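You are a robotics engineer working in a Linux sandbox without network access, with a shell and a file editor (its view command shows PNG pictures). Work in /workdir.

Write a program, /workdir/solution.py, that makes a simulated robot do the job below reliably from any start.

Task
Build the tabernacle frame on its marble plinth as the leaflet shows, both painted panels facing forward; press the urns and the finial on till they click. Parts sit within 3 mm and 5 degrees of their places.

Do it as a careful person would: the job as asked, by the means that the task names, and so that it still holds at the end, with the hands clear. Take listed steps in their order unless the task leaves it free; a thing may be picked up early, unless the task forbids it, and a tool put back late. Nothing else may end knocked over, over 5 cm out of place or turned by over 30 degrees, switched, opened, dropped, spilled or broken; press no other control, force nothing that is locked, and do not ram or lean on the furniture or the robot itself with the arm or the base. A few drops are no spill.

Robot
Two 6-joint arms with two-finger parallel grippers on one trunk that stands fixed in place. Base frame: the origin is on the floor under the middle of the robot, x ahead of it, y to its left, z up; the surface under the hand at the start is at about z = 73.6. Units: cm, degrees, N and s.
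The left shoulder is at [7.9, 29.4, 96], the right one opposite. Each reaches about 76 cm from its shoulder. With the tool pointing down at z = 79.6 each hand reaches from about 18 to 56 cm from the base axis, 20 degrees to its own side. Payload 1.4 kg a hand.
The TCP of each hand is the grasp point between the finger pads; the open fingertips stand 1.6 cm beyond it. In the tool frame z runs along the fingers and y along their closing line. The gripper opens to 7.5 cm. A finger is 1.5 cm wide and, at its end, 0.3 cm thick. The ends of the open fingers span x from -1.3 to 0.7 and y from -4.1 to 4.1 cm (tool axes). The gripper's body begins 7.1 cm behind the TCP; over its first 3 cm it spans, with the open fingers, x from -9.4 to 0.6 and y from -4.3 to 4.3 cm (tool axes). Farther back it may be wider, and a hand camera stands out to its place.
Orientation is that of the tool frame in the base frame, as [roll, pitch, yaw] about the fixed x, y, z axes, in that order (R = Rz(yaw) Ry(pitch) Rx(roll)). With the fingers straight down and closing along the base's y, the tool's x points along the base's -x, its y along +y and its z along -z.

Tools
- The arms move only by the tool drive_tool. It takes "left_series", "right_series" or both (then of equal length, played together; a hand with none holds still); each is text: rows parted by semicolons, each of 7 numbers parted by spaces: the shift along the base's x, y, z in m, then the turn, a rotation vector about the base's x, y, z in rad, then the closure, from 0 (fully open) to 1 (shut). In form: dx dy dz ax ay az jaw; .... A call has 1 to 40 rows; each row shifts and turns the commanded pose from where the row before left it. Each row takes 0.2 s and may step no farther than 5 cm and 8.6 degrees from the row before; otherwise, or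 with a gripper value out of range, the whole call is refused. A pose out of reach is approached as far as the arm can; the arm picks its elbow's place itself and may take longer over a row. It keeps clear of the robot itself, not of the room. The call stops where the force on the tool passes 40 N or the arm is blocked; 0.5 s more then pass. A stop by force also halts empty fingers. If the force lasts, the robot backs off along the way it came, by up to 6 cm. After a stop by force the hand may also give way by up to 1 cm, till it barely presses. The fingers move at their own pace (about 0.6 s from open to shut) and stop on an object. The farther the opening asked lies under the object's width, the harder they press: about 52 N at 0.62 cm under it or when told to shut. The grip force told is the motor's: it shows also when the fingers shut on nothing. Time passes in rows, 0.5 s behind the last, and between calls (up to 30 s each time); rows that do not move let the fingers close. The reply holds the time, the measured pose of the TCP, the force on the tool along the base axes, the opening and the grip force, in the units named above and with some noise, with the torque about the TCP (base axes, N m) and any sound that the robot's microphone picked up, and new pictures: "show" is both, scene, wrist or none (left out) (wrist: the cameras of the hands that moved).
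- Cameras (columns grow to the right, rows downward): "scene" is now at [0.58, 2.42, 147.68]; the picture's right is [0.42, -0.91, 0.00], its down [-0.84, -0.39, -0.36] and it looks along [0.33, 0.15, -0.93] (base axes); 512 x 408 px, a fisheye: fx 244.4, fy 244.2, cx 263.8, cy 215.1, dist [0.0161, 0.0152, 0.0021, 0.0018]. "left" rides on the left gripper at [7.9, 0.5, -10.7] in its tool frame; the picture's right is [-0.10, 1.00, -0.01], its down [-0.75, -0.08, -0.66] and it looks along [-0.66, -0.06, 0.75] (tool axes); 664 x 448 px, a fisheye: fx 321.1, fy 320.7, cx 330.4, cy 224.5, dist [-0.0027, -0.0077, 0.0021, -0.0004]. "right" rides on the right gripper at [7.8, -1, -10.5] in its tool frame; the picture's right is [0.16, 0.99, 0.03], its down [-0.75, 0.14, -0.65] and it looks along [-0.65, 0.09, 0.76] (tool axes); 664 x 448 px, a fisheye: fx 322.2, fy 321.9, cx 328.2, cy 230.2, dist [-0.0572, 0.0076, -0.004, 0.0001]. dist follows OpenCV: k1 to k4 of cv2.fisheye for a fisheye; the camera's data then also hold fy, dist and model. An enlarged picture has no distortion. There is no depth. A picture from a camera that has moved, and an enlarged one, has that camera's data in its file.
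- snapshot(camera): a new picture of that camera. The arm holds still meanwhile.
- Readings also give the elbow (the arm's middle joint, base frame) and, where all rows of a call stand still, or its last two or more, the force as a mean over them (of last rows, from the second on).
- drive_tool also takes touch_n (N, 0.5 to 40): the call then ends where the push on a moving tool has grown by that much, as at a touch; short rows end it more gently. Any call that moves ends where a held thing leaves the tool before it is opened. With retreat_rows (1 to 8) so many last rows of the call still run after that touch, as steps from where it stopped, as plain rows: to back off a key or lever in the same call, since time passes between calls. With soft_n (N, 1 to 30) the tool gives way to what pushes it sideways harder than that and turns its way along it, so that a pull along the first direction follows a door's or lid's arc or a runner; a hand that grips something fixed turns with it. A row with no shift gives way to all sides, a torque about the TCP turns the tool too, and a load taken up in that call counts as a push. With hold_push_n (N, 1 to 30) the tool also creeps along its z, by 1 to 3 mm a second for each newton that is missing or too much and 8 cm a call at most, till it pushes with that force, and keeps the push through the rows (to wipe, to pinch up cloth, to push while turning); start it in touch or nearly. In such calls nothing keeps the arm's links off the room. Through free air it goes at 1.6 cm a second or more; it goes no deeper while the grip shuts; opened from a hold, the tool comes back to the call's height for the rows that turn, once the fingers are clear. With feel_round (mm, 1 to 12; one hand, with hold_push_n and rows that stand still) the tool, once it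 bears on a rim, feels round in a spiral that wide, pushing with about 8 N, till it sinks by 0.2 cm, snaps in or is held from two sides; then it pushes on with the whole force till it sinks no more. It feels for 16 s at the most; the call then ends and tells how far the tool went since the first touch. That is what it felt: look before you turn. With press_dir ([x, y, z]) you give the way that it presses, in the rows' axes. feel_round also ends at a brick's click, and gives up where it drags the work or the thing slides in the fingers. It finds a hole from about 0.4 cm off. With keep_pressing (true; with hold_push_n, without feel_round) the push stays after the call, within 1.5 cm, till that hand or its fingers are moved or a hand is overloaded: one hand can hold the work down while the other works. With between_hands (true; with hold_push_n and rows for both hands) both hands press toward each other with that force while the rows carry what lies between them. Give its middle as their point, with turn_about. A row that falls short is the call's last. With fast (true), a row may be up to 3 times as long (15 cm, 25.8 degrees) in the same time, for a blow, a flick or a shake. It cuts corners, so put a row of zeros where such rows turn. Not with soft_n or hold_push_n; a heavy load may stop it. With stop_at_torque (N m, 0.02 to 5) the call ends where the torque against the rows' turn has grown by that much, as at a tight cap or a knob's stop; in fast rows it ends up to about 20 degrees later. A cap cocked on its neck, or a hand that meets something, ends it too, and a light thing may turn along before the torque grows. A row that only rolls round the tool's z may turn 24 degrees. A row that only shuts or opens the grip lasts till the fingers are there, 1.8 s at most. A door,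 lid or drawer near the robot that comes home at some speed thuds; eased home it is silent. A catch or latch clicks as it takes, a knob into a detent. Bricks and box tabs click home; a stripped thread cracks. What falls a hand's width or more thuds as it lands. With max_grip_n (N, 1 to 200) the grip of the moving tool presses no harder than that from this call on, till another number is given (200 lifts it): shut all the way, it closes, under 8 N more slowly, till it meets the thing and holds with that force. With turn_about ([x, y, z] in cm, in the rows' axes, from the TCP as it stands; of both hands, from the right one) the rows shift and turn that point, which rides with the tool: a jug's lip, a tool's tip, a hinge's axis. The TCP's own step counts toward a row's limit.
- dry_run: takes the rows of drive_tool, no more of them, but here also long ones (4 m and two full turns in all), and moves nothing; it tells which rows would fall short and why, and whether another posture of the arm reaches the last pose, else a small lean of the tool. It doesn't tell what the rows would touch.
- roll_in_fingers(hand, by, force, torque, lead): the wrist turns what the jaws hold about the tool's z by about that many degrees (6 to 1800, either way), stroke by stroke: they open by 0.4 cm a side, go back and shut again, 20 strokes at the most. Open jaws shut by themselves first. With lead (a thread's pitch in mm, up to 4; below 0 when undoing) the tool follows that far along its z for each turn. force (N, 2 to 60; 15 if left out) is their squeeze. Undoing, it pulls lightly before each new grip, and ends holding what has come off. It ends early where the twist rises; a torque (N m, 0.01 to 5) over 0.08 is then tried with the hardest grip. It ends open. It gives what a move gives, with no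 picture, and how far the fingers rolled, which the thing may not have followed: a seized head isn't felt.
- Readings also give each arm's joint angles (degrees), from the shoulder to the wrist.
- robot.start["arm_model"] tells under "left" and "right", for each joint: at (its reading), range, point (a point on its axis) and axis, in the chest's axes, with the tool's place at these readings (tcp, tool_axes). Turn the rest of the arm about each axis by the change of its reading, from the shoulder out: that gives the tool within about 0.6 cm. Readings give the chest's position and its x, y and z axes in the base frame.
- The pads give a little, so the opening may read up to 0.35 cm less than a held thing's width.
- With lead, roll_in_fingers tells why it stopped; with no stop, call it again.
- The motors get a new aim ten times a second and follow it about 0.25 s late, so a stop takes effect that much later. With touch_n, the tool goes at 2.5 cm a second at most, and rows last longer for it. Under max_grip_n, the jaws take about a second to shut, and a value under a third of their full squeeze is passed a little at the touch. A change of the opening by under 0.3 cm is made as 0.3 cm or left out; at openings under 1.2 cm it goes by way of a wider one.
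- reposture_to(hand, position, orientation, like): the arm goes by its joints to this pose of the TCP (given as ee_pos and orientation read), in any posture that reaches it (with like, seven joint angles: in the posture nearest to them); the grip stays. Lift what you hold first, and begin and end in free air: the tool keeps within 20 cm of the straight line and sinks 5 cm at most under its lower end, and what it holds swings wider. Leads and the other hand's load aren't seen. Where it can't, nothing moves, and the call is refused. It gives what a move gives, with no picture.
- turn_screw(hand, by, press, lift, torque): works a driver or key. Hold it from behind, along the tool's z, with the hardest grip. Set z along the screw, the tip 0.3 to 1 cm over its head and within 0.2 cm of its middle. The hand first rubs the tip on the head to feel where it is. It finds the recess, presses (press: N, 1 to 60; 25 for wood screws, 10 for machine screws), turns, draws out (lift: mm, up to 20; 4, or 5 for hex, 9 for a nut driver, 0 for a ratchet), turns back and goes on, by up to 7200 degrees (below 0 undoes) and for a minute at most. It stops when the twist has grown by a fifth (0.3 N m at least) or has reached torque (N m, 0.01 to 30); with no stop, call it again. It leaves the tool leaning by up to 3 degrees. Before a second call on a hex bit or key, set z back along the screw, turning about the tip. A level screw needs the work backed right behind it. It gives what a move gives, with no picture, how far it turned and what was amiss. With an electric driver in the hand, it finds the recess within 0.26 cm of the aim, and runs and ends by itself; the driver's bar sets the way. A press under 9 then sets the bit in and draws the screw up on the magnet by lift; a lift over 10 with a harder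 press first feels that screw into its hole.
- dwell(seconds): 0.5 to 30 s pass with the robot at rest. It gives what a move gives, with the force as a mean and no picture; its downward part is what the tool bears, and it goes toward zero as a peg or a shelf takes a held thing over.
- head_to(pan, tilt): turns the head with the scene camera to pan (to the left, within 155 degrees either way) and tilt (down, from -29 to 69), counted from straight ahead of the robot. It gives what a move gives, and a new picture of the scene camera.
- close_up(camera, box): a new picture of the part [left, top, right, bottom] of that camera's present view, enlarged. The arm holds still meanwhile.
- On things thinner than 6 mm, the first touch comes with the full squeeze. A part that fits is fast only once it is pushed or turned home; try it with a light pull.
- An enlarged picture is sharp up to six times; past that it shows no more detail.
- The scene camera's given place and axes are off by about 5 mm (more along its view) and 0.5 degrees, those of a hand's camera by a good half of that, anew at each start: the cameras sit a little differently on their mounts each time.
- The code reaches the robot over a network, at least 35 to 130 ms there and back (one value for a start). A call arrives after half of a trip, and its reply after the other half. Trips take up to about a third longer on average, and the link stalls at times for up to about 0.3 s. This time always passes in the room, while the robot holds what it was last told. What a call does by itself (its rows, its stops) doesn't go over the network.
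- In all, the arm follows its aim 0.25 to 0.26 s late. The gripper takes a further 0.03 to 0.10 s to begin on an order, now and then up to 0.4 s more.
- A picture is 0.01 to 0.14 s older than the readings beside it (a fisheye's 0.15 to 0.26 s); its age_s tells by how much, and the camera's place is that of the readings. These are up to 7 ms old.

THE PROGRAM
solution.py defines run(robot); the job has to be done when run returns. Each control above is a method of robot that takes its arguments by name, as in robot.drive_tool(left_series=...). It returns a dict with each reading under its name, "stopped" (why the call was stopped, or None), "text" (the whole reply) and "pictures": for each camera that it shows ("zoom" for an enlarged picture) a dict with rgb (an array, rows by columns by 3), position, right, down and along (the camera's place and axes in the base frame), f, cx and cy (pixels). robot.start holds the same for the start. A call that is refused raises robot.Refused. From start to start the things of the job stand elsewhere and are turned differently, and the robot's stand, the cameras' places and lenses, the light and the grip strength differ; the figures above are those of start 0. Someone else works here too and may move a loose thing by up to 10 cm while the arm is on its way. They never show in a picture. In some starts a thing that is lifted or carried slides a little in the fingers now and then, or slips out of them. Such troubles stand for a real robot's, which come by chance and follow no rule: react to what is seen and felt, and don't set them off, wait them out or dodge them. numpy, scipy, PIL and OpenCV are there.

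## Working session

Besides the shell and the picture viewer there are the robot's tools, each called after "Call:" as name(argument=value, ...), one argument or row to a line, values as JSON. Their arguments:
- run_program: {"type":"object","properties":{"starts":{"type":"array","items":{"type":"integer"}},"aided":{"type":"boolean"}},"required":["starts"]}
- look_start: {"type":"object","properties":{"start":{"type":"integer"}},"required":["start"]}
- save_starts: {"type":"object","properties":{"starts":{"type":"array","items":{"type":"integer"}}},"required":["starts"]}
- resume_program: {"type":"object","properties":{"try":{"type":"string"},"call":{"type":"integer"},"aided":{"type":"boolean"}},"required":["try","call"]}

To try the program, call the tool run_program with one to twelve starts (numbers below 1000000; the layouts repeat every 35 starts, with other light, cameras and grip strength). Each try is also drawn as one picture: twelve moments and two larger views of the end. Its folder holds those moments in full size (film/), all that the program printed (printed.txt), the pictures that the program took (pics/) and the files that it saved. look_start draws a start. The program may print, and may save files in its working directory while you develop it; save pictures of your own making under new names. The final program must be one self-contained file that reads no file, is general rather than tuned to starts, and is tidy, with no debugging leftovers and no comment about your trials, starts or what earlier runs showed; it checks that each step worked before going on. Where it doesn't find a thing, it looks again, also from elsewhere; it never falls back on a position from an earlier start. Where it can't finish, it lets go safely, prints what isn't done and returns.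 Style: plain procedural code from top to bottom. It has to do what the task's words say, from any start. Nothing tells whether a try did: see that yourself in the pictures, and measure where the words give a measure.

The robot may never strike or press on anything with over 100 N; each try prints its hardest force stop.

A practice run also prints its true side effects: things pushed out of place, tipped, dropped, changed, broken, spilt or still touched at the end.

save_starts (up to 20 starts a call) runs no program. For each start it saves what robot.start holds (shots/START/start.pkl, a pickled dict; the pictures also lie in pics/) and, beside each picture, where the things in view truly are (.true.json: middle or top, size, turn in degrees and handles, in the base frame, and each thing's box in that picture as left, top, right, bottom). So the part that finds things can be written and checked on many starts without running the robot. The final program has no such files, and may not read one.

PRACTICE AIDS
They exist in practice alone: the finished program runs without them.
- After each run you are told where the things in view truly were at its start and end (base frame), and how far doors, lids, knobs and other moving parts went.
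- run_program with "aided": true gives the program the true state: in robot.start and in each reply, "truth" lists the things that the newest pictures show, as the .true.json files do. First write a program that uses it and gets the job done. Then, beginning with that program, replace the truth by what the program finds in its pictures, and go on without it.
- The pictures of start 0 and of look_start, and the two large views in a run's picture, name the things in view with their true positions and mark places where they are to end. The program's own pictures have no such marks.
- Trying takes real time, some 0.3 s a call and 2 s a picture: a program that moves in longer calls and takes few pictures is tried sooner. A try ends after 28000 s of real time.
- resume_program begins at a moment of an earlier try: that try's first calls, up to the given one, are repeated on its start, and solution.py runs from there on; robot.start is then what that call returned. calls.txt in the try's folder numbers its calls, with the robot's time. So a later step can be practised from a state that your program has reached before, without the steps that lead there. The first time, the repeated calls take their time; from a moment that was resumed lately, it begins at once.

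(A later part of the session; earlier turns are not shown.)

View /workdir/v/a.png

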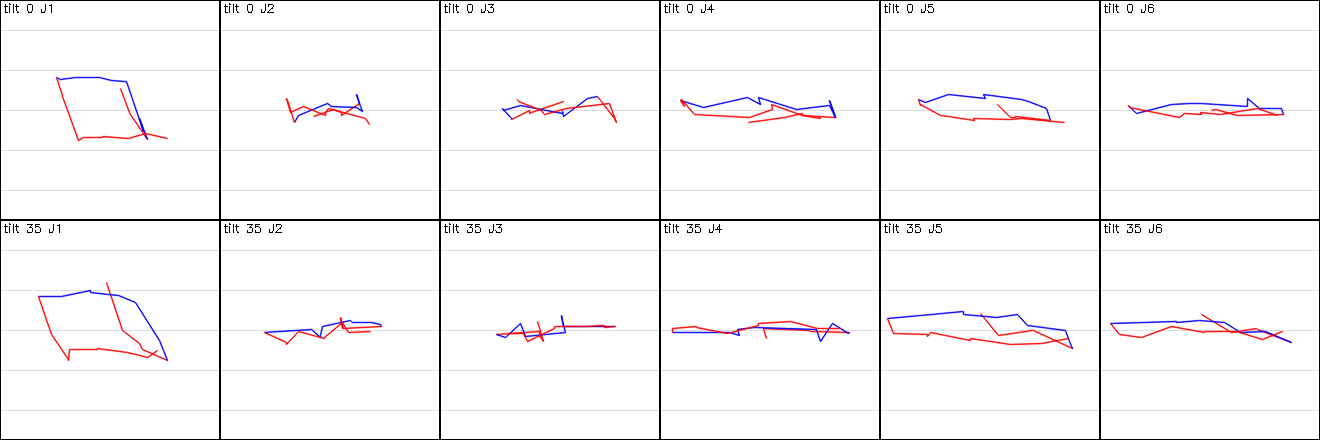

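```bash
cd /workdir && wc -l src/*.py exp/*.py tools/*.py && cat src/00_head.py src/10_geom.py src/20_shapes.py
```

```text
    15 src/00_head.py
    61 src/10_geom.py
   113 src/20_shapes.py
   120 src/25_kit.py
   210 src/30_camera.py
    89 src/40_fit.py
   202 src/50_find.py
   135 src/60_arm.py
    65 src/62_body.py
   173 src/65_move.py
   132 src/70_look.py
   172 src/80_plan.py
   130 src/82_stock.py
   103 src/85_skill.py
    28 src/90_run.py
    56 exp/dbg.py
     5 exp/e1.py
    18 exp/e2.py
     5 exp/e3.py
    17 exp/e4.py
    61 exp/lib0.py
    25 exp/survey0.py
   112 tools/ba.py
     8 tools/bav.py
     8 tools/build.py
    30 tools/dev.py
    36 tools/dims.py
    32 tools/errfit.py
    27 tools/lay.py
    25 tools/mkworlds.py
    12 tools/mont.py
  1759 tools/sol.py
    32 tools/tfind.py
    27 tools/tplan.py
  4043 total
"""Build the tabernacle frame on its plinth with two soft arms.

Lengths are in cm and angles in degrees. A pose is a 4 x 4 matrix in the base frame.
"""
import itertools

import cv2
import numpy as np
from scipy import ndimage
from scipy.optimize import least_squares
from scipy.sparse.csgraph import dijkstra
from scipy.spatial import ConvexHull, cKDTree
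from scipy.spatial.distance import cdist
from scipy.spatial.transform import Rotation


# ---------------------------------------------------------------- poses

X, Y, Z = np.eye(3)
inverse = np.linalg.inv


def length(v):
    return np.sqrt(dot(v, v))


def unit(v):
    return v / np.maximum(length(v), 1e-12)[..., None]


def dot(a, b):
    return np.einsum('...k,...k->...', a, b)


def pose(axes, position):
    matrix = np.eye(4)
    matrix[:3, :3], matrix[:3, 3] = axes, position
    return matrix


def shift(offset):
    return pose(np.eye(3), offset)


def turn(vector, about=np.zeros(3)):
    """Rotation by a rotation vector in degrees, about a point."""
    axes = Rotation.from_rotvec(vector, degrees=True).as_matrix()
    return pose(axes, about - axes @ about)


def turn_between(start, end):
    return Rotation.from_matrix(end[:3, :3] @ start[:3, :3].T).as_rotvec(degrees=True)


def moved(matrix, points):
    return np.asarray(points, float) @ matrix[:3, :3].T + matrix[:3, 3]


def angle(a, b):
    return np.degrees(np.arccos(np.clip(dot(unit(a), unit(b)), -1, 1)))


def heading(v):
    return np.degrees(np.arctan2(v[..., 1], v[..., 0]))


def compass(count):
    a = np.arange(count) * 2 * np.pi / count
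    return np.stack([np.cos(a), np.sin(a), 0 * a], -1)


def spaced(a, b, step):
    """Points along a segment, none of them on its ends."""
    count = int(length(b - a) / step) + 1
    return a + ((np.arange(count) + 0.5) / count)[:, None] * (b - a)


# ---------------------------------------------------------------- shapes
# A shape is made of convex solids (they hide and they collide), edge samples (point, tangent,
# the two faces' normals, bevel), flank samples of turned surfaces (centre, radius, normal)
# and skin samples (point, normal, paint).

GOLD, BLUE, RED, MARBLE, SKY, PLAIN = range(6)
EDGE_STEP, SKIN_STEP = 0.22, 0.55


def table(*columns):
    """Samples from columns that hold a row for each sample or one row for all."""
    columns = [np.atleast_2d(np.asarray(c, float)) for c in columns]
    return np.hstack([np.broadcast_to(c, (len(columns[0]), c.shape[1])) for c in columns])


def piece(solids=(), edges=(), skin=(), patches=()):
    return {'solids': list(solids), 'edges': list(edges), 'flanks': [], 'skin': list(skin), 'patches': list(patches)}


def edge(a, b, first, second, bevel=0.0):
    inset = bevel * (first + second) / (1 + first @ second)
    along = unit(b - a)
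    return table(spaced(a + bevel * along, b - bevel * along, EDGE_STEP) - inset, along, first, second, bevel)


def face_skin(corners, normal, paint):
    if paint == PLAIN:
        return np.zeros((0, 7))
    u = unit(corners[1] - corners[0])
    frame = np.stack([u, np.cross(normal, u)])
    flat = (corners - corners[0]) @ frame.T
    lines = [spaced(flat.min(0)[[k]], flat.max(0)[[k]], SKIN_STEP)[:, 0] for k in range(2)]
    grid = np.stack(np.meshgrid(*lines), -1).reshape(-1, 2)
    sides = ConvexHull(flat).equations
    grid = grid[(grid @ sides[:, :2].T + sides[:, 2]).max(1) < 0]
    return table(corners[0] + grid @ frame, normal, paint)


def prism(outline, sweep, paint, bevel):
    """A convex outline, anticlockwise about the vector along which it is swept."""
    low, axis = np.array(outline, float), unit(sweep)
    normals = unit(np.cross(np.roll(low, -1, 0) - low, axis))
    edges, skin = [], [face_skin(low, -axis, paint), face_skin(low + sweep, axis, paint)]
    for k, (a, b) in enumerate(zip(low, np.roll(low, -1, 0))):
        edges += [edge(a, b, normals[k], -axis, bevel), edge(a + sweep, b + sweep, normals[k], axis, bevel),
                  edge(a, a + sweep, normals[k - 1], normals[k], bevel)]
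        skin.append(face_skin(np.array([a, b, b + sweep, a + sweep]), normals[k], paint))
    corners = np.vstack([low, low + sweep])
    return piece([corners - 0.3 * bevel * np.sign(corners - corners.mean(0))], edges, skin=skin)


def rectangle(long, wide, z, x=0.0, y=0.0):
    return np.array([[x + i * long / 2, y + j * wide / 2, z] for i, j in ((-1, -1), (1, -1), (1, 1), (-1, 1))])


def block(long, wide, foot, top, paint, bevel=0.0, x=0.0, y=0.0):
    return prism(rectangle(long, wide, foot, x, y), (top - foot) * Z, paint, bevel)


def rim(centre, radius, first, second):
    """A circular edge; the faces' normals are given as (outward, upward)."""
    out = compass(max(12, int(2 * np.pi * radius / EDGE_STEP)))
    return table(centre + radius * out, np.cross(Z, out), first[0] * out + first[1] * Z,
                 second[0] * out + second[1] * Z, 0)


def turned(profile, paint, x=0.0):
    """A solid of revolution from (radius, height) pairs, foot first."""
    profile = np.array(profile, float)
    normals = np.vstack([[0, -1], unit(np.diff(profile, axis=0))[:, ::-1] * [1, -1], [0, 1]])
    made, out = piece(), compass(12)
    for k, (radius, z) in enumerate(profile):
        if normals[k] @ normals[k + 1] < 0.75:
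            made['edges'].append(rim(x * X + z * Z, radius, normals[k], normals[k + 1]))
    for a, b, normal in zip(profile, profile[1:], normals[1:]):
        made['solids'].append(np.vstack([x * X + z * Z + radius * out for radius, z in (a, b)]))
        made['flanks'] += [table(x * X + z * Z, radius, normal) for radius, z in spaced(a, b, EDGE_STEP * 0.7)]
        made['skin'] += [table(x * X + z * Z + radius * out, normal[0] * out + normal[1] * Z, paint)
                         for radius, z in spaced(a, b, SKIN_STEP)]
    return made


def marking(corners, normal, paint=PLAIN):
    """A convex patch on a face."""
    corners = np.array(corners, float)
    bounds = ConvexHull(np.vstack([corners - 0.05 * normal, corners + 0.05 * normal])).equations
    return piece(edges=[edge(a, b, normal, normal) for a, b in zip(corners, np.roll(corners, -1, 0))],
                 patches=[(bounds, paint)])


def bore(radius, z, x=0.0, up=1):
    return piece(edges=[rim(x * X + z * Z, radius, (0, up), (0, up))])


def shape(pieces, scale=1.0):
    def joined(key, width, lengths):
        rows = np.vstack([np.zeros((0, width))] + [r for p in pieces for r in p[key]])
        rows[:, lengths] *= scale
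        return rows

    solids = [s * scale for p in pieces for s in p['solids']]
    planes = [np.unique(ConvexHull(s).equations.round(5), axis=0) for s in solids]
    most, corners = max(map(len, planes)), np.vstack(solids)
    low, high = corners.min(0), corners.max(0)
    middle, skin = (low + high) / 2, joined('skin', 7, [0, 1, 2])
    for bounds, paint in (patch for p in pieces for patch in p['patches']):
        skin[(skin[:, :3] / scale @ bounds[:, :3].T + bounds[:, 3]).max(1) < 0, 6] = paint
    return {'planes': np.array([p[np.arange(most) % len(p)] for p in planes]),
            'boxes': np.array([[s.min(0), s.max(0)] for s in solids]),
            'corners': corners, 'middle': middle, 'size': high - low, 'radius': length(corners - middle).max(),
            'edges': joined('edges', 13, [0, 1, 2, 12]), 'flanks': joined('flanks', 6, [0, 1, 2, 3]), 'skin': skin}
```

```bash
cd /workdir && cat src/25_kit.py src/30_camera.py
```

```text
# ---------------------------------------------------------------- the kit
# Nominal sizes. Each part's origin is the middle of its foot, x runs along the frame, -y is the front.

ENDS = (-1, 1)
SPAN, URN_SPAN, TENON_SPAN, HOLE = 7.5, 8.3, 3.4, 0.44


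def peg(foot, top, x=0.0):
    return turned([(0.4, foot), (0.4, top - 0.265), (0.245, top)], PLAIN, x)


def painting(wide, forward, foot, top, paint):
    corners = [(-wide / 2, -forward, foot), (wide / 2, -forward, foot), (wide / 2, -forward, top), (-wide / 2, -forward, top)]
    return piece(patches=marking(corners, -Y, paint)['patches'])


def kit_pieces():
    gable = [(6.4, 0), (6.4, 0.7), (1.05, 3.6), (-1.05, 3.6), (-6.4, 0.7), (-6.4, 0)]
    field = [(4.72, 0.63), (0.3, 2.95), (-0.3, 2.95), (-4.72, 0.63)]
    return {
        'plinth': [block(22, 7.5, 0, 2, MARBLE, 0.05), marking(rectangle(10.94, 0.87, 2), Z)]
        + [block(1.25, 1.25, 2, 3.2, PLAIN, 0.12, end * SPAN) for end in ENDS],
        'landscape': [block(10.6, 1, 0, 13.1, GOLD, 0.05), painting(9.6, 0.5, 2.5, 12.6, PLAIN),
                      painting(8.6, 0.5, 10.2, 12.2, SKY)],
        'sill': [block(20.6, 5.2, 0, 1.2, GOLD, 0.1), marking(rectangle(10.84, 1.19, 1.2), Z)]
        + [bore(HOLE, 1.2, end * SPAN) for end in ENDS] + [bore(HOLE, 0, end * SPAN, -1) for end in ENDS],
        'cornice': [block(21.4, 5.6, 0, 1, GOLD, 0.1)]
        + [block(0.8, 0.8, 1, 1.8, PLAIN, 0.12, end * TENON_SPAN) for end in ENDS]
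        + [bore(HOLE, 1, end * URN_SPAN) for end in ENDS] + [bore(HOLE, 0, end * URN_SPAN, -1) for end in ENDS],
        'frieze': [block(19, 3.8, 0, 2.2, BLUE, 0.1)] + [peg(2.2, 4.1, end * URN_SPAN) for end in ENDS]
        + [bore(HOLE, 0, end * SPAN, -1) for end in ENDS] + [painting(19, end * 1.9, 0, 2.2, PLAIN) for end in ENDS],
        'pediment': [prism([(x, 1.2, z) for x, z in gable], -2.4 * Y, GOLD, 0.08), peg(3.6, 4.5)]
        + [marking([(x, end * 1.21, z) for x, z in field], end * Y, BLUE) for end in ENDS],
        'apron': [block(10.8, 0.8, 0, 3.55, GOLD, 0.05), painting(10.4, 0.4, 0.2, 3.35, BLUE)],
        'column': [turned([(1.06, 0), (0.92, 9.2)], RED), peg(9.2, 11.7), bore(HOLE, 0, up=-1)],
        'pedestal': [block(3.8, 3.8, 0, 3, BLUE, 0.1), peg(3, 5)]
        + [marking([1.91 * n + 1.5 * Z + 1.15 * v for v in (Z, np.cross(Z, n), -Z, np.cross(n, Z))], n, GOLD)
           for n in compass(4)],
        'capital': [turned([(1.03, 0), (1.03, 0.82)], GOLD), block(3, 3, 0.82, 1.6, GOLD, 0.08),
                    bore(HOLE, 1.6), bore(HOLE, 0, up=-1)],
        'base': [turned([(1.52, 0), (1.52, 0.77), (1.3, 0.91), (1.42, 1.23), (1.28, 1.6)], GOLD), peg(1.6, 2.5),
                 bore(HOLE, 0, up=-1)],
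        'urn': [turned([(1.04, 0), (1.04, 0.91), (0.85, 1.2), (1.19, 1.9), (1.19, 2.58), (0.69, 2.89), (0.27, 3.5)],
                       GOLD), bore(0.4, 0, up=-1)],
        'finial': [turned([(0.91, 0), (0.91, 0.97), (1, 1.4), (0.86, 2.09), (0.19, 2.97)], RED), bore(0.4, 0, up=-1)],
    }


# How many there are of each kind, and in how many turns about z it looks the same (0: round).
COUNT = dict(plinth=1, landscape=1, sill=1, cornice=1, frieze=1, pediment=1, apron=1,
             column=2, pedestal=2, capital=2, base=2, urn=2, finial=1)
FOLDS = dict(plinth=2, landscape=1, sill=2, cornice=2, frieze=2, pediment=2, apron=1,
             column=0, pedestal=4, capital=4, base=0, urn=0, finial=0)

# The turns from upright in which each kind can rest, the likeliest first.
RESTS = dict(plinth=[0 * X], landscape=[0 * X, 90 * X, -90 * X], sill=[0 * X, 180 * X, 90 * X],
             cornice=[0 * X, 90 * X, 162 * X], frieze=[0 * X, 90 * X], pediment=[0 * X, 90 * X],
             apron=[0 * X, 90 * X, -90 * X], column=[0 * X, 91 * Y], pedestal=[0 * X, 90 * Y],
             capital=[0 * X, 180 * Y, 90 * Y], base=[0 * X, 92 * Y, 139 * Y], urn=[86 * Y, 0 * X],
             finial=[86 * Y, 0 * X])

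MAT_SIZE, MAT_THICKNESS, MAT_BORDER = np.array([105.7, 53.7]), 0.83, 0.5


def mat_pieces():
    racks = [block(1.4, 0.8, 0, 1.2, PLAIN, 0, x + i * 3.9, y + j * gap)
             for x, y, gap in ((0, 3.1, 0.9), (33, 3.35, 1.0)) for i in ENDS for j in ENDS]
    studs = [block(0.8, 0.8, 0, 1, PLAIN, 0, x, -4.5) for x in (27.7, 34.5)]
    return [block(*MAT_SIZE, -MAT_THICKNESS, 0, PLAIN), marking(rectangle(*MAT_SIZE - 2 * MAT_BORDER, 0), Z)], racks + studs


def bulk(*boxes):
    """A shape that only hides and collides, from boxes given by their ranges in x, y and z."""
    return shape([piece([np.array(list(itertools.product(*box)), float) for box in boxes])])


def furnish(world):
    """Build the shapes at the world's scale, and put the fixtures where the mat is."""
    scale, mat, at = world['scale'], world['mat'], world['mat']['pose']
    world['shapes'] = {kind: shape(pieces, scale) for kind, pieces in kit_pieces().items()}
    for part in world['parts']:
        part['shape'] = world['shapes'][part['kind']]
    mat['shape'], racks = (shape(pieces, scale) for pieces in mat_pieces())
    mat['shape']['edges'] = mat['shape']['edges'][::7]
    easel = np.array([(x, y, z) for x in (-21.5, 21.5) for y, z in ((-0.2, 0), (16.5, 0), (14.8, 26.6), (16.5, 26.6))])
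    left, rear, right = -MAT_SIZE[0] * scale / 2 - 10, MAT_SIZE[1] * scale / 2 + 4, world['wall'] * scale
    world['fixtures'] = [{'shape': racks, 'pose': at}, {'shape': shape([piece([easel])]), 'pose': at @ shift(7.2 * scale * Y)},
                         {'shape': bulk(((-10, 17), (-38, 38), (70, 90))), 'pose': np.eye(4)}]
    world['table'] = {'shape': bulk(((-150, 150), (-45, 90), (-20, -MAT_THICKNESS * scale))), 'pose': at}
    beyond = [((right, 150), (-120, 60), (-20, 150)), ((-100, 100), (rear, 90), (-20, 150)),
              ((-150, left), (0, 60), (-20, 40)), ((-150, left), (-45, 0), (-20, 4))]
    mast = {'shape': bulk(((-14, 0), (-6, 6), (80, 160)), ((-14, 7), (-9, 9), (138, 160))), 'pose': np.eye(4)}
    world['room'] = [world['table'], mast] + [{'shape': bulk(box), 'pose': at} for box in beyond]


def rescale(world, ratio):
    """Grow the world about the scene camera, which sees no difference."""
    eye = world['scene']['pose'][:3, 3]
    for item in world['parts'] + [world['mat']] + [seen for arm in world['arms'] for seen in arm['sightings']]:
        item['pose'] = shift((ratio - 1) * (item['pose'][:3, 3] - eye)) @ item['pose']
    world['scale'] *= ratio
    furnish(world)


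def blockers(world):
    return world['parts'] + world['fixtures'] + [world['mat']]


def beyond_mat(world, points):
    """How far outside the mat's ends and its long sides the points lie."""
    return np.abs(moved(inverse(world['mat']['pose']), points)[..., :2]) - MAT_SIZE * world['scale'] / 2


def settled(world, form, axes, place):
    """The pose of a shape let down with its middle over a place, till it touches the mat or the table."""
    at = pose(axes, place - axes @ form['middle'])
    points = moved(at, np.vstack([form['corners'], form['skin'][:, :3]]))
    floor = world['mat']['pose'][2, 3] - MAT_THICKNESS * world['scale'] * (beyond_mat(world, points).max(1) > 0)
    return shift((floor - points[:, 2]).max() * Z) @ at

# ---------------------------------------------------------------- pictures

# Brightness and two hues; the hues weigh more, as shadows leave them alone.
TONES = np.float32([[0.22, 0.22, 0.22], [1.0, -1.0, 0.0], [0.5, 0.5, -1.0]]).T


def camera_pose(picture):
    axes = np.stack([picture['right'], picture['down'], picture['along']], 1)
    return pose(Rotation.from_matrix(axes).as_matrix(), picture['position'])


def make_view(picture, camera, balls=np.zeros((0, 4))):
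    """A picture made ready for fitting. The camera is a dict that holds its pose; the balls stand for the arms."""
    rgb = cv2.GaussianBlur(picture['rgb'].astype(np.float32), (0, 0), 0.8) + 30
    return {'camera': camera, 'balls': balls, 'size': np.array(rgb.shape[1::-1]), 'dist': picture.get('dist'),
            'focal': np.array([picture['f'], picture.get('fy', picture['f'])]),
            'centre': np.array([picture['cx'], picture['cy']]) - 0.5, 'rgb': rgb, 'tones': np.log(rgb) @ TONES}


def mosaic(tiles, focal=950):
    """One picture from enlarged pictures that share their camera's axes."""
    corners = np.array([(np.outer((0, 1), t['rgb'].shape[1::-1]) - [t['cx'], t['cy']]) * focal / t['f'] for t in tiles])
    low = corners[:, 0].min(0)
    size = (corners[:, 1].max(0) - low).astype(int)
    total = np.zeros((size[1], size[0], 4), np.float32)
    for tile, corner in zip(tiles, corners[:, 0] - low):
        ratio = focal / tile['f']
        feather = np.outer(*(np.bartlett(n) for n in tile['rgb'].shape[:2]))[..., None]
        total += cv2.warpAffine(np.dstack([tile['rgb'] * feather, feather]).astype(np.float32),
                                np.c_[ratio * np.eye(2), corner + (ratio - 1) / 2], size)
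    return dict(tiles[0], rgb=total[..., :3] / np.maximum(total[..., 3:], 1e-9), f=focal, cx=-low[0], cy=-low[1])


def eye_of(view):
    return view['camera']['pose'][:3, 3]


def lens_stretch(view, off):
    return 1 + sum(k * np.minimum(off, 1.3) ** (2 * n + 2) for n, k in enumerate(view['dist']))


def project(view, points):
    local = moved(inverse(view['camera']['pose']), points)
    if view['dist'] is None:
        flat = local[..., :2] / np.maximum(local[..., 2:], 1e-3)
    else:
        off = np.arctan2(length(local[..., :2]), local[..., 2])
        flat = unit(local[..., :2]) * (off * lens_stretch(view, off))[..., None]
    return view['centre'] + view['focal'] * flat


def sight_lines(view, pixels):
    flat = (np.asarray(pixels) - view['centre']) / view['focal']
    if view['dist'] is not None:
        off = bent = length(flat)
        for _ in range(4):
            off = bent / lens_stretch(view, off)
        flat = unit(flat) * np.tan(np.minimum(off, 1.5))[..., None]
    return unit(flat @ view['camera']['pose'][:3, :2].T + view['camera']['pose'][:3, 2])


def on_level(view, pixels, z):
    """Where the sight lines through the pixels meet a height."""
    lines = sight_lines(view, pixels)
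    return eye_of(view) + lines * (z - eye_of(view)[2]) / np.minimum(lines[..., 2:], -0.01)


def in_frame(view, pixels, border=3):
    inside = ((pixels > border) & (pixels < view['size'] - 1 - border)).all(-1)
    if view['dist'] is not None:
        inside &= length((pixels - view['centre']) / view['focal']) < 0.98
    return inside


def sample(image, pixels):
    flat = pixels.reshape(-1, 2).astype(np.float32)
    padded = np.resize(flat, (len(flat) // 1024 + 1, 1024, 2)) if len(flat) else np.zeros((1, 1, 2), np.float32)
    values = cv2.remap(image, padded, None, cv2.INTER_LINEAR, borderMode=cv2.BORDER_REPLICATE)
    return values.reshape(-1, *image.shape[2:])[:len(flat)].reshape(pixels.shape[:-1] + image.shape[2:])


def hidden(eye, points, things, balls):
    """Which of the points have one of the things or balls between them and the eye."""
    far = length(points - eye)
    rays = (points - eye) / far[:, None]

    def shadowed(spheres):
        middles, radii = spheres[:, :3] - eye, spheres[:, 3]
        depth = rays @ middles.T
        return (dot(middles, middles) - depth ** 2 < radii ** 2) & (depth - radii < far[:, None]) & (depth > -radii)

    covered = shadowed(balls[length(balls[:, :3] - eye) > balls[:, 3] + 1.5] + [0, 0, 0, 0.2]).any(1)
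    spheres = np.array([[*middle_of(thing), thing['shape']['radius']] for thing in things]).reshape(-1, 4)
    for thing, near in zip(things, shadowed(spheres).T):
        near = np.flatnonzero(near & ~covered)
        if len(near):
            normals, offsets = thing['shape']['planes'][..., :3], thing['shape']['planes'][..., 3]
            outside = normals @ ((eye - thing['pose'][:3, 3]) @ thing['pose'][:3, :3]) + offsets
            rate = normals @ (rays[near] @ thing['pose'][:3, :3]).T + 1e-12
            meet = -outside[..., None] / rate
            enter = np.where(rate < 0, meet, 0.0).max(1)
            leave = np.where(rate > 0, meet, np.inf).min(1)
            covered[near] = (np.minimum(leave, far[near]) - enter > 0.08).any(0)
    return covered


def middle_of(thing):
    return moved(thing['pose'], thing['shape']['middle'])


def visible(view, points, things):
    """The numbers of those points that a view shows."""
    keep = np.flatnonzero(in_frame(view, project(view, points)))
    return keep[~hidden(eye_of(view), points[keep], things, view['balls'])] if len(keep) else keep


def contour(thing, eye):
    """Points, tangents and weights of the edges that a thing turns to an eye, and the way out of its outline."""
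    eye = moved(inverse(thing['pose']), eye)
    point, tangent, first, second, bevel = np.split(thing['shape']['edges'], [3, 6, 9, 12], 1)
    sight = unit(eye - point)
    facing = np.sort([dot(first, sight), dot(second, sight)], 0)
    between, across = unit(first + second), unit(np.cross(tangent, sight))
    outline = facing[0] < 0
    across = across * (np.sign(dot(across, between)) * outline)[:, None]
    point = point + bevel * np.where(outline[:, None], across, between)
    bend = dot(first, second)
    weight = np.where(outline | (bend > 0.999), 1.0, 0.3 * (bend < 0.75)) * (facing[1] > 0.12)
    in_shade = np.minimum(first @ thing['pose'][2, :3], second @ thing['pose'][2, :3]) < -0.9
    weight *= np.where((np.abs(facing[0]) < 0.06) | in_shade, 0.3, 1)
    points, tangents, weights, ways_out = [point], [tangent], [weight], [across]
    centre, radius, outward, upward = np.split(thing['shape']['flanks'], [3, 4, 5], 1)
    level = (eye - centre) * [1, 1, 0]
    cosine = (radius - upward * (eye - centre)[:, 2:] / outward) / length(level)[:, None]
    for side in (-1, 1):
        out = cosine * unit(level) + side * np.sqrt(np.maximum(1 - cosine ** 2, 0)) * np.cross(Z, unit(level))
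        points.append(centre + radius * out)
        tangents.append(outward * Z - upward * out)
        weights.append(1.0 * (np.abs(cosine[:, 0]) < 0.9))
        ways_out.append(outward * out + upward * Z)
    weights = np.concatenate(weights)
    shown, axes = np.flatnonzero(weights), thing['pose'][:3, :3]
    return (moved(thing['pose'], np.vstack(points)[shown]), np.vstack(tangents)[shown] @ axes.T, weights[shown],
            np.vstack(ways_out)[shown] @ axes.T)


def seen_contour(view, thing, things):
    found = contour(thing, eye_of(view))
    keep = visible(view, found[0], things)
    return [column[keep] for column in found]


def seen_skin(view, thing, things):
    """Points and paints of the surface that a view shows."""
    skin = thing['shape']['skin']
    points, normals = moved(thing['pose'], skin[:, :3]), skin[:, 3:6] @ thing['pose'][:3, :3].T
    facing = np.flatnonzero((dot(normals, unit(eye_of(view) - points)) > 0.3) & (skin[:, 6] != PLAIN))
    keep = facing[visible(view, points[facing], things)]
    return points[keep], skin[keep, 6].astype(int)


def pixel_normals(view, points, tangents):
    pixels = project(view, points)
    along = unit(project(view, points + 0.01 * tangents) - pixels)
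    return pixels, along[:, ::-1] * [1, -1]


def edge_candidates(view, pixels, normals, reach, count=4):
    """Offsets along each normal at which the picture has an edge running the right way, and their strengths."""
    steps = np.arange(-reach - 2, reach + 3)
    along = normals[:, ::-1] * [1, -1]
    line = pixels[:, None] + steps[:, None] * normals[:, None]
    before, on, after = (sample(view['rgb'], line + k * along[:, None]) for k in (-1.5, 0, 1.5))
    profile = (before + on + after) / 3
    slope = (profile[:, 2:] - profile[:, :-2]) / 2
    left, peak, right, sideways = (length(change / profile[:, 2:-2] @ TONES) for change in
                                   (slope[:, :-2], slope[:, 1:-1], slope[:, 2:], (after - before)[:, 2:-2] / 3))
    vertex = 0.5 * (right - left) / np.maximum(2 * peak - left - right, 1e-6)
    strength = np.where((np.abs(vertex) < 0.75) & (peak > 0.012) & (peak > 1.5 * sideways), peak, 0)
    strength[:, 1:][strength[:, :-1] > 0] = 0
    offset = steps[2:-2] + vertex * (strength > 0)
    top = np.argsort(-strength, 1)[:, :count]
    return np.take_along_axis(offset, top, 1), np.take_along_axis(strength, top, 1)


def edge_field(view, blur):
    """Edge directions as doubled angles, nearly independent of contrast."""
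    fields = view.setdefault('fields', {})
    if blur not in fields:
        gx, gy = (cv2.Sobel(view['tones'], cv2.CV_32F, 1 - k, k, scale=1 / 8) for k in range(2))
        xx, yy, xy = dot(gx, gx), dot(gy, gy), dot(gx, gy)
        fields[blur] = cv2.GaussianBlur(np.dstack([xx - yy, 2 * xy]) / (xx + yy + 0.03 ** 2)[..., None], (0, 0), blur)
    return fields[blur]


def best_shift(view, found, blur, reach):
    """How well a contour covers the edges when best shifted, by up to so many pixels, and that shift."""
    points, tangents, weights = (column[::len(column) // 300 + 1] for column in found[:3])
    pixels, normals = pixel_normals(view, points, tangents)
    doubled = np.stack([normals[:, 0] ** 2 - normals[:, 1] ** 2, 2 * normals[:, 0] * normals[:, 1]], 1)
    count = int(reach / blur) + 1
    shifts = blur * np.mgrid[-count:count + 1, -count:count + 1].reshape(2, -1).T
    scores = np.einsum('snk,nk->s', sample(edge_field(view, blur), pixels + shifts[:, None]), doubled * weights[:, None])
    scores = scores / (weights.sum() + 5) - 1e-4 * length(shifts)
    return scores.max(), shifts[scores.argmax()]


def best(entries):
    return max(entries, key=lambda entry: entry[0])
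```

```bash
cd /workdir && cat src/40_fit.py src/60_arm.py
```

```text
# ---------------------------------------------------------------- fitting poses to edges

def among(item, items):
    return any(item is other for other in items)


def without(items, *dropped):
    return [item for item in items if not among(item, dropped)]


def freedom(members, centre, shifts, turns, axes=np.eye(3)):
    """Things and cameras that may move as one, by about so many cm along and degrees about the axes."""
    basis = np.zeros((6, 6))
    basis[:3, :3], basis[3:, 3:] = axes * shifts, axes * np.radians(turns)
    return {'members': members, 'centre': np.array(centre), 'basis': basis}


def edge_matches(view, thing, things, spread):
    """For each contour point: how its edge moves with it in pixels per cm, the miss in pixels, and a weight."""
    points, tangents, weights, ways_out = seen_contour(view, thing, things)
    if len(points) < 5:
        return None
    pixels, normals = pixel_normals(view, points, tangents)
    rates = dot(project(view, points[:, None] + 0.01 * np.eye(3)) - pixels[:, None], normals[:, None]) / 0.01
    blur = np.maximum(spread * length(rates), 0.7)
    offsets, strengths = edge_candidates(view, pixels, normals, min(int(3 * np.median(blur)) + 1, 90))
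    likely = strengths / (strengths + 0.06) * np.exp(-0.5 * (offsets / blur[:, None]) ** 2)
    top = np.arange(len(points)), likely.argmax(1)
    close = (strengths[top] > 0) & (np.abs(offsets[top]) < 0.8 + 0.05 * length(rates))
    trust = weights * likely[top] / (likely.sum(1) + 0.15) / (0.25 + (0.02 * length(rates)) ** 2 + 0.05 * blur ** 2)
    return {'points': points, 'rates': rates, 'misses': offsets[top], 'trust': trust / 10,
            'shown': weights.sum(), 'matched': weights @ close}


def fit(views, targets, things, freedoms, spreads):
    """Move the freedoms' members till the targets' contours lie on the views' edges; gives the covariance."""
    amounts = np.zeros(6 * len(freedoms))
    for spread in spreads:
        normal, pull = np.eye(len(amounts)), -amounts
        for view, thing in itertools.product(views, targets):
            found = edge_matches(view, thing, things, spread)
            if found is not None:
                slopes = np.zeros((len(found['points']), len(amounts)))
                for k, free in enumerate(freedoms):
                    sense = among(thing, free['members']) - among(view['camera'], free['members'])
                    if sense:
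                        levers = np.cross(found['points'] - free['centre'], found['rates'])
                        slopes[:, 6 * k:6 * k + 6] = sense * np.hstack([found['rates'], levers]) @ free['basis']
                normal = normal + slopes.T @ (slopes * found['trust'][:, None])
                pull = pull + slopes.T @ (found['trust'] * found['misses'])
        steps = np.linalg.solve(normal, pull)
        amounts = amounts + steps
        for free, step in zip(freedoms, steps.reshape(-1, 6)):
            twist = free['basis'] @ step
            for member in free['members']:
                member['pose'] = shift(twist[:3]) @ turn(np.degrees(twist[3:]), free['centre']) @ member['pose']
            free['centre'] = free['centre'] + twist[:3]
    return inverse(normal)


def agreement(views, targets, things):
    """The share of the targets' visible contour that lies on edges, and the number of visible samples."""
    found = [edge_matches(view, thing, things, 0.04) for view in views for thing in targets]
    shown = sum(f['shown'] for f in found if f)
    return sum(f['matched'] for f in found if f) / max(shown, 1), shown


def swing_into_line(view, targets, things, degrees):
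    """Turn a view's camera by up to so many degrees, till the contours roughly cover the edges."""
    found = [np.concatenate(column) for column in zip(*(seen_contour(view, t, things) for t in targets))]
    camera, start, tried = view['camera'], view['camera']['pose'], []
    for roll in 1.5 * np.arange(-(degrees // 1.5), degrees // 1.5 + 1):
        camera['pose'] = start @ turn(roll * Z)
        score, offset = best_shift(view, found, 2, np.radians(degrees) * view['focal'][0])
        right, down = np.degrees(offset / view['focal'])
        tried.append((score, camera['pose'] @ turn([down, -right, 0])))
    camera['pose'] = best(tried)[1]


def slide_into_line(view, thing, others, reach, yaws):
    """Slide a thing on its level, by up to so many cm, till its contour roughly covers the edges."""
    start, middle, tried = thing['pose'], middle_of(thing), []
    grain = view['focal'][0] / length(middle - eye_of(view))
    for yaw in yaws:
        thing['pose'] = turn(yaw * Z, middle) @ start
        score, offset = best_shift(view, seen_contour(view, thing, others + [thing]), int(reach * grain / 16) + 1, reach * grain)
        tried.append((score, shift(on_level(view, project(view, middle) + offset, middle[2]) - middle) @ thing['pose']))
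    thing['pose'] = best(tried)[1]

# ---------------------------------------------------------------- arms
# An arm's true pose differs from its readings. The model of that difference has 22 numbers:
# shift and turn of the foot, six joint offsets, four sags, shift and turn of the camera's mount.
# What the latest picture shows beyond that model is the trim, which holds till the arm travels on.

ERROR_SPREAD = np.repeat([2.5, 1.5, 3.0, 0.4, 0.3, 0.4], [3, 3, 6, 4, 3, 3])
FULL_OPENING = 7.5


def make_arm(start, name):
    model = start['arm_model'][name]
    real = length(np.array(model['axis'])) > 0.5
    point, axis, at = (np.array(model[key])[real] for key in ('point', 'axis', 'at'))
    tool_axes = np.array(model['tool_axes'])
    upper, fore = point[2] - point[1], point[3] - point[2]
    drop = point[4] - point[3] - dot(point[4] - point[3], axis[4]) * axis[4]
    arm = {'name': name, 'side': np.sign(axis[0][2]), 'limits': np.array(model['range'])[real],
           'foot': np.array([*point[0][:2], point[1][2]]) + start['chest position'],
           'links': [length((point[1] - point[0])[:2]), length(upper), length(fore), length(drop)],
           'crook': at[2] - angle(upper, fore), 'tip': tool_axes @ (model['tcp'] - point[3] - drop),
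           'errors': np.zeros(22), 'trim': np.eye(4), 'sightings': [], 'held': None, 'opening': FULL_OPENING,
           'grey': np.zeros(2, np.float32)}
    read_arm(arm, start)
    arm['command'] = arm['read']
    arm['mount'] = inverse(arm['read']) @ camera_pose(start['pictures'][name])
    return arm


def read_arm(arm, reply):
    name = arm['name']
    axes = Rotation.from_euler('xyz', reply[name + '_orientation'], degrees=True).as_matrix()
    arm['read'] = pose(axes, reply[name + '_ee_pos'])
    arm['joints'] = solve_joints(arm, arm['read'])[0]
    arm['width'] = reply[name + '_grip_width']
    arm['force'] = np.array(reply.get(name + '_mean force', reply[name + '_wrist_force']))
    carry_along(arm)


def carry_along(arm):
    if arm['held']:
        arm['held']['pose'] = tool_pose(arm) @ arm['held']['in_hand']


def hinge(offset, axis, degrees):
    """Poses that shift and then turn about a coordinate axis, one for each angle."""
    matrix = np.tile(shift(offset), np.shape(degrees) + (1, 1))
    i, j = (axis + 1) % 3, (axis + 2) % 3
    matrix[..., i, i] = matrix[..., j, j] = np.cos(np.radians(degrees))
    matrix[..., j, i] = np.sin(np.radians(degrees))
    matrix[..., i, j] = -matrix[..., j, i]
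    return matrix


def link_poses(arm, joints):
    """Poses of the six links and of the tool, as the readings would give them."""
    (out, upper, fore, drop), side, q = arm['links'], arm['side'], np.moveaxis(joints, -1, 0)
    steps = [hinge(arm['foot'], 2, side * q[0]), hinge(out * X, 1, q[1]), hinge(upper * Z, 1, q[2] - arm['crook']),
             hinge(fore * Z, 1, q[3] + arm['crook']), hinge(drop * Z, 0, side * (q[4] - 90)),
             hinge(0 * Z, 2, side * q[5]), shift(arm['tip'])]
    return list(itertools.accumulate(steps, np.matmul))


def solve_joints(arm, tools):
    """Joint angles at which the readings give these tool poses, and the cosine of the elbow's bend."""
    (out, upper, fore, drop), side = arm['links'], arm['side']
    x, z = tools[..., :3, 0], tools[..., :3, 2]
    wrist = tools[..., :3, 3] - tools[..., :3, :3] @ arm['tip'] - arm['foot']
    radial = unit(wrist * [1, 1, 0])
    swing = np.arcsin(np.clip(dot(z, np.cross(Z, radial)), -1, 1))
    pitch = np.pi - np.arctan2(dot(z, radial), -z[..., 2])
    far, high = dot(wrist, radial) - out - drop * np.sin(pitch), wrist[..., 2] - drop * np.cos(pitch)
    stretch = (far ** 2 + high ** 2 - upper ** 2 - fore ** 2) / (2 * upper * fore)
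    bend = np.arccos(np.clip(stretch, -1, 1))
    shoulder = np.arctan2(far, high) - np.arctan2(fore * np.sin(bend), upper + fore * np.cos(bend))
    elbow = bend + np.radians(arm['crook'])
    unrolled = radial * np.cos(pitch)[..., None] - Z * np.sin(pitch)[..., None]
    roll = np.arctan2(dot(np.cross(unrolled, x), z), dot(unrolled, x))
    joints = [side * np.radians(heading(radial)), shoulder, elbow, pitch - shoulder - elbow,
              np.pi / 2 - side * swing, side * roll]
    return np.degrees(np.stack(joints, -1)), stretch


def joint_errors(arm, joints, errors):
    links = link_poses(arm, joints)
    weight = links[5][..., :3, 3] + 4 * links[5][..., :3, 2]
    wrong = np.zeros(np.shape(joints)) + errors[6:12]
    for k, axis, lever in ((1, 1, 30), (2, 1, 30), (3, 1, 12), (4, 0, 12)):
        torque = np.cross(weight - links[k][..., :3, 3], -Z)
        wrong[..., k] += errors[11 + k] * dot(torque, links[k][..., :3, axis]) / lever
    return wrong


def foot_error(arm, errors):
    return arm['trim'] @ shift(errors[:3]) @ turn(errors[3:6], arm['foot'])


def true_links(arm, joints, errors=None):
    errors = arm['errors'] if errors is None else errors
    foot = foot_error(arm, errors)
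    return [foot @ link for link in link_poses(arm, joints + joint_errors(arm, joints, errors))]


def true_mount(arm, errors=None):
    errors = arm['errors'] if errors is None else errors
    return arm['mount'] @ shift(errors[16:19]) @ turn(errors[19:22])


def tool_pose(arm):
    return true_links(arm, arm['joints'])[-1]


def joints_for(arm, tools):
    """Joint readings that truly put the tool at these poses, and the degrees left to the nearest limit."""
    joints, stretch = solve_joints(arm, inverse(foot_error(arm, arm['errors'])) @ tools)
    joints = joints - joint_errors(arm, joints - arm['errors'][6:12], arm['errors'])
    room = np.minimum(joints - arm['limits'][:, 0], arm['limits'][:, 1] - joints).min(-1)
    room = np.minimum(room, joints[..., 2] - arm['crook'] - 8)
    return joints, np.where(stretch < 1, room, -90)



def misfits(arm, errors, sightings):
    """How far the model's camera poses lie from those that the pictures gave, in units of their noise."""
    seen, joints, weights = (np.array([s[key] for s in sightings]) for key in ('pose', 'joints', 'weight'))
    model = true_links(arm, joints, errors)[-1] @ true_mount(arm, errors)
    turns = Rotation.from_matrix(seen[:, :3, :3] @ model[:, :3, :3].transpose(0, 2, 1)).as_rotvec()
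    misses = np.einsum('nij,nj->ni', weights, np.hstack([seen[:, :3, 3] - model[:, :3, 3], turns]))
    return np.append(misses / (1 + dot(misses, misses)[:, None] / 16) ** 0.3, errors / ERROR_SPREAD)


def calibrate(arm):
    arm['trim'] = np.eye(4)
    arm['errors'] = least_squares(lambda errors: misfits(arm, errors, arm['sightings']), arm['errors'],
                                  x_scale=ERROR_SPREAD, ftol=1e-3).x
```

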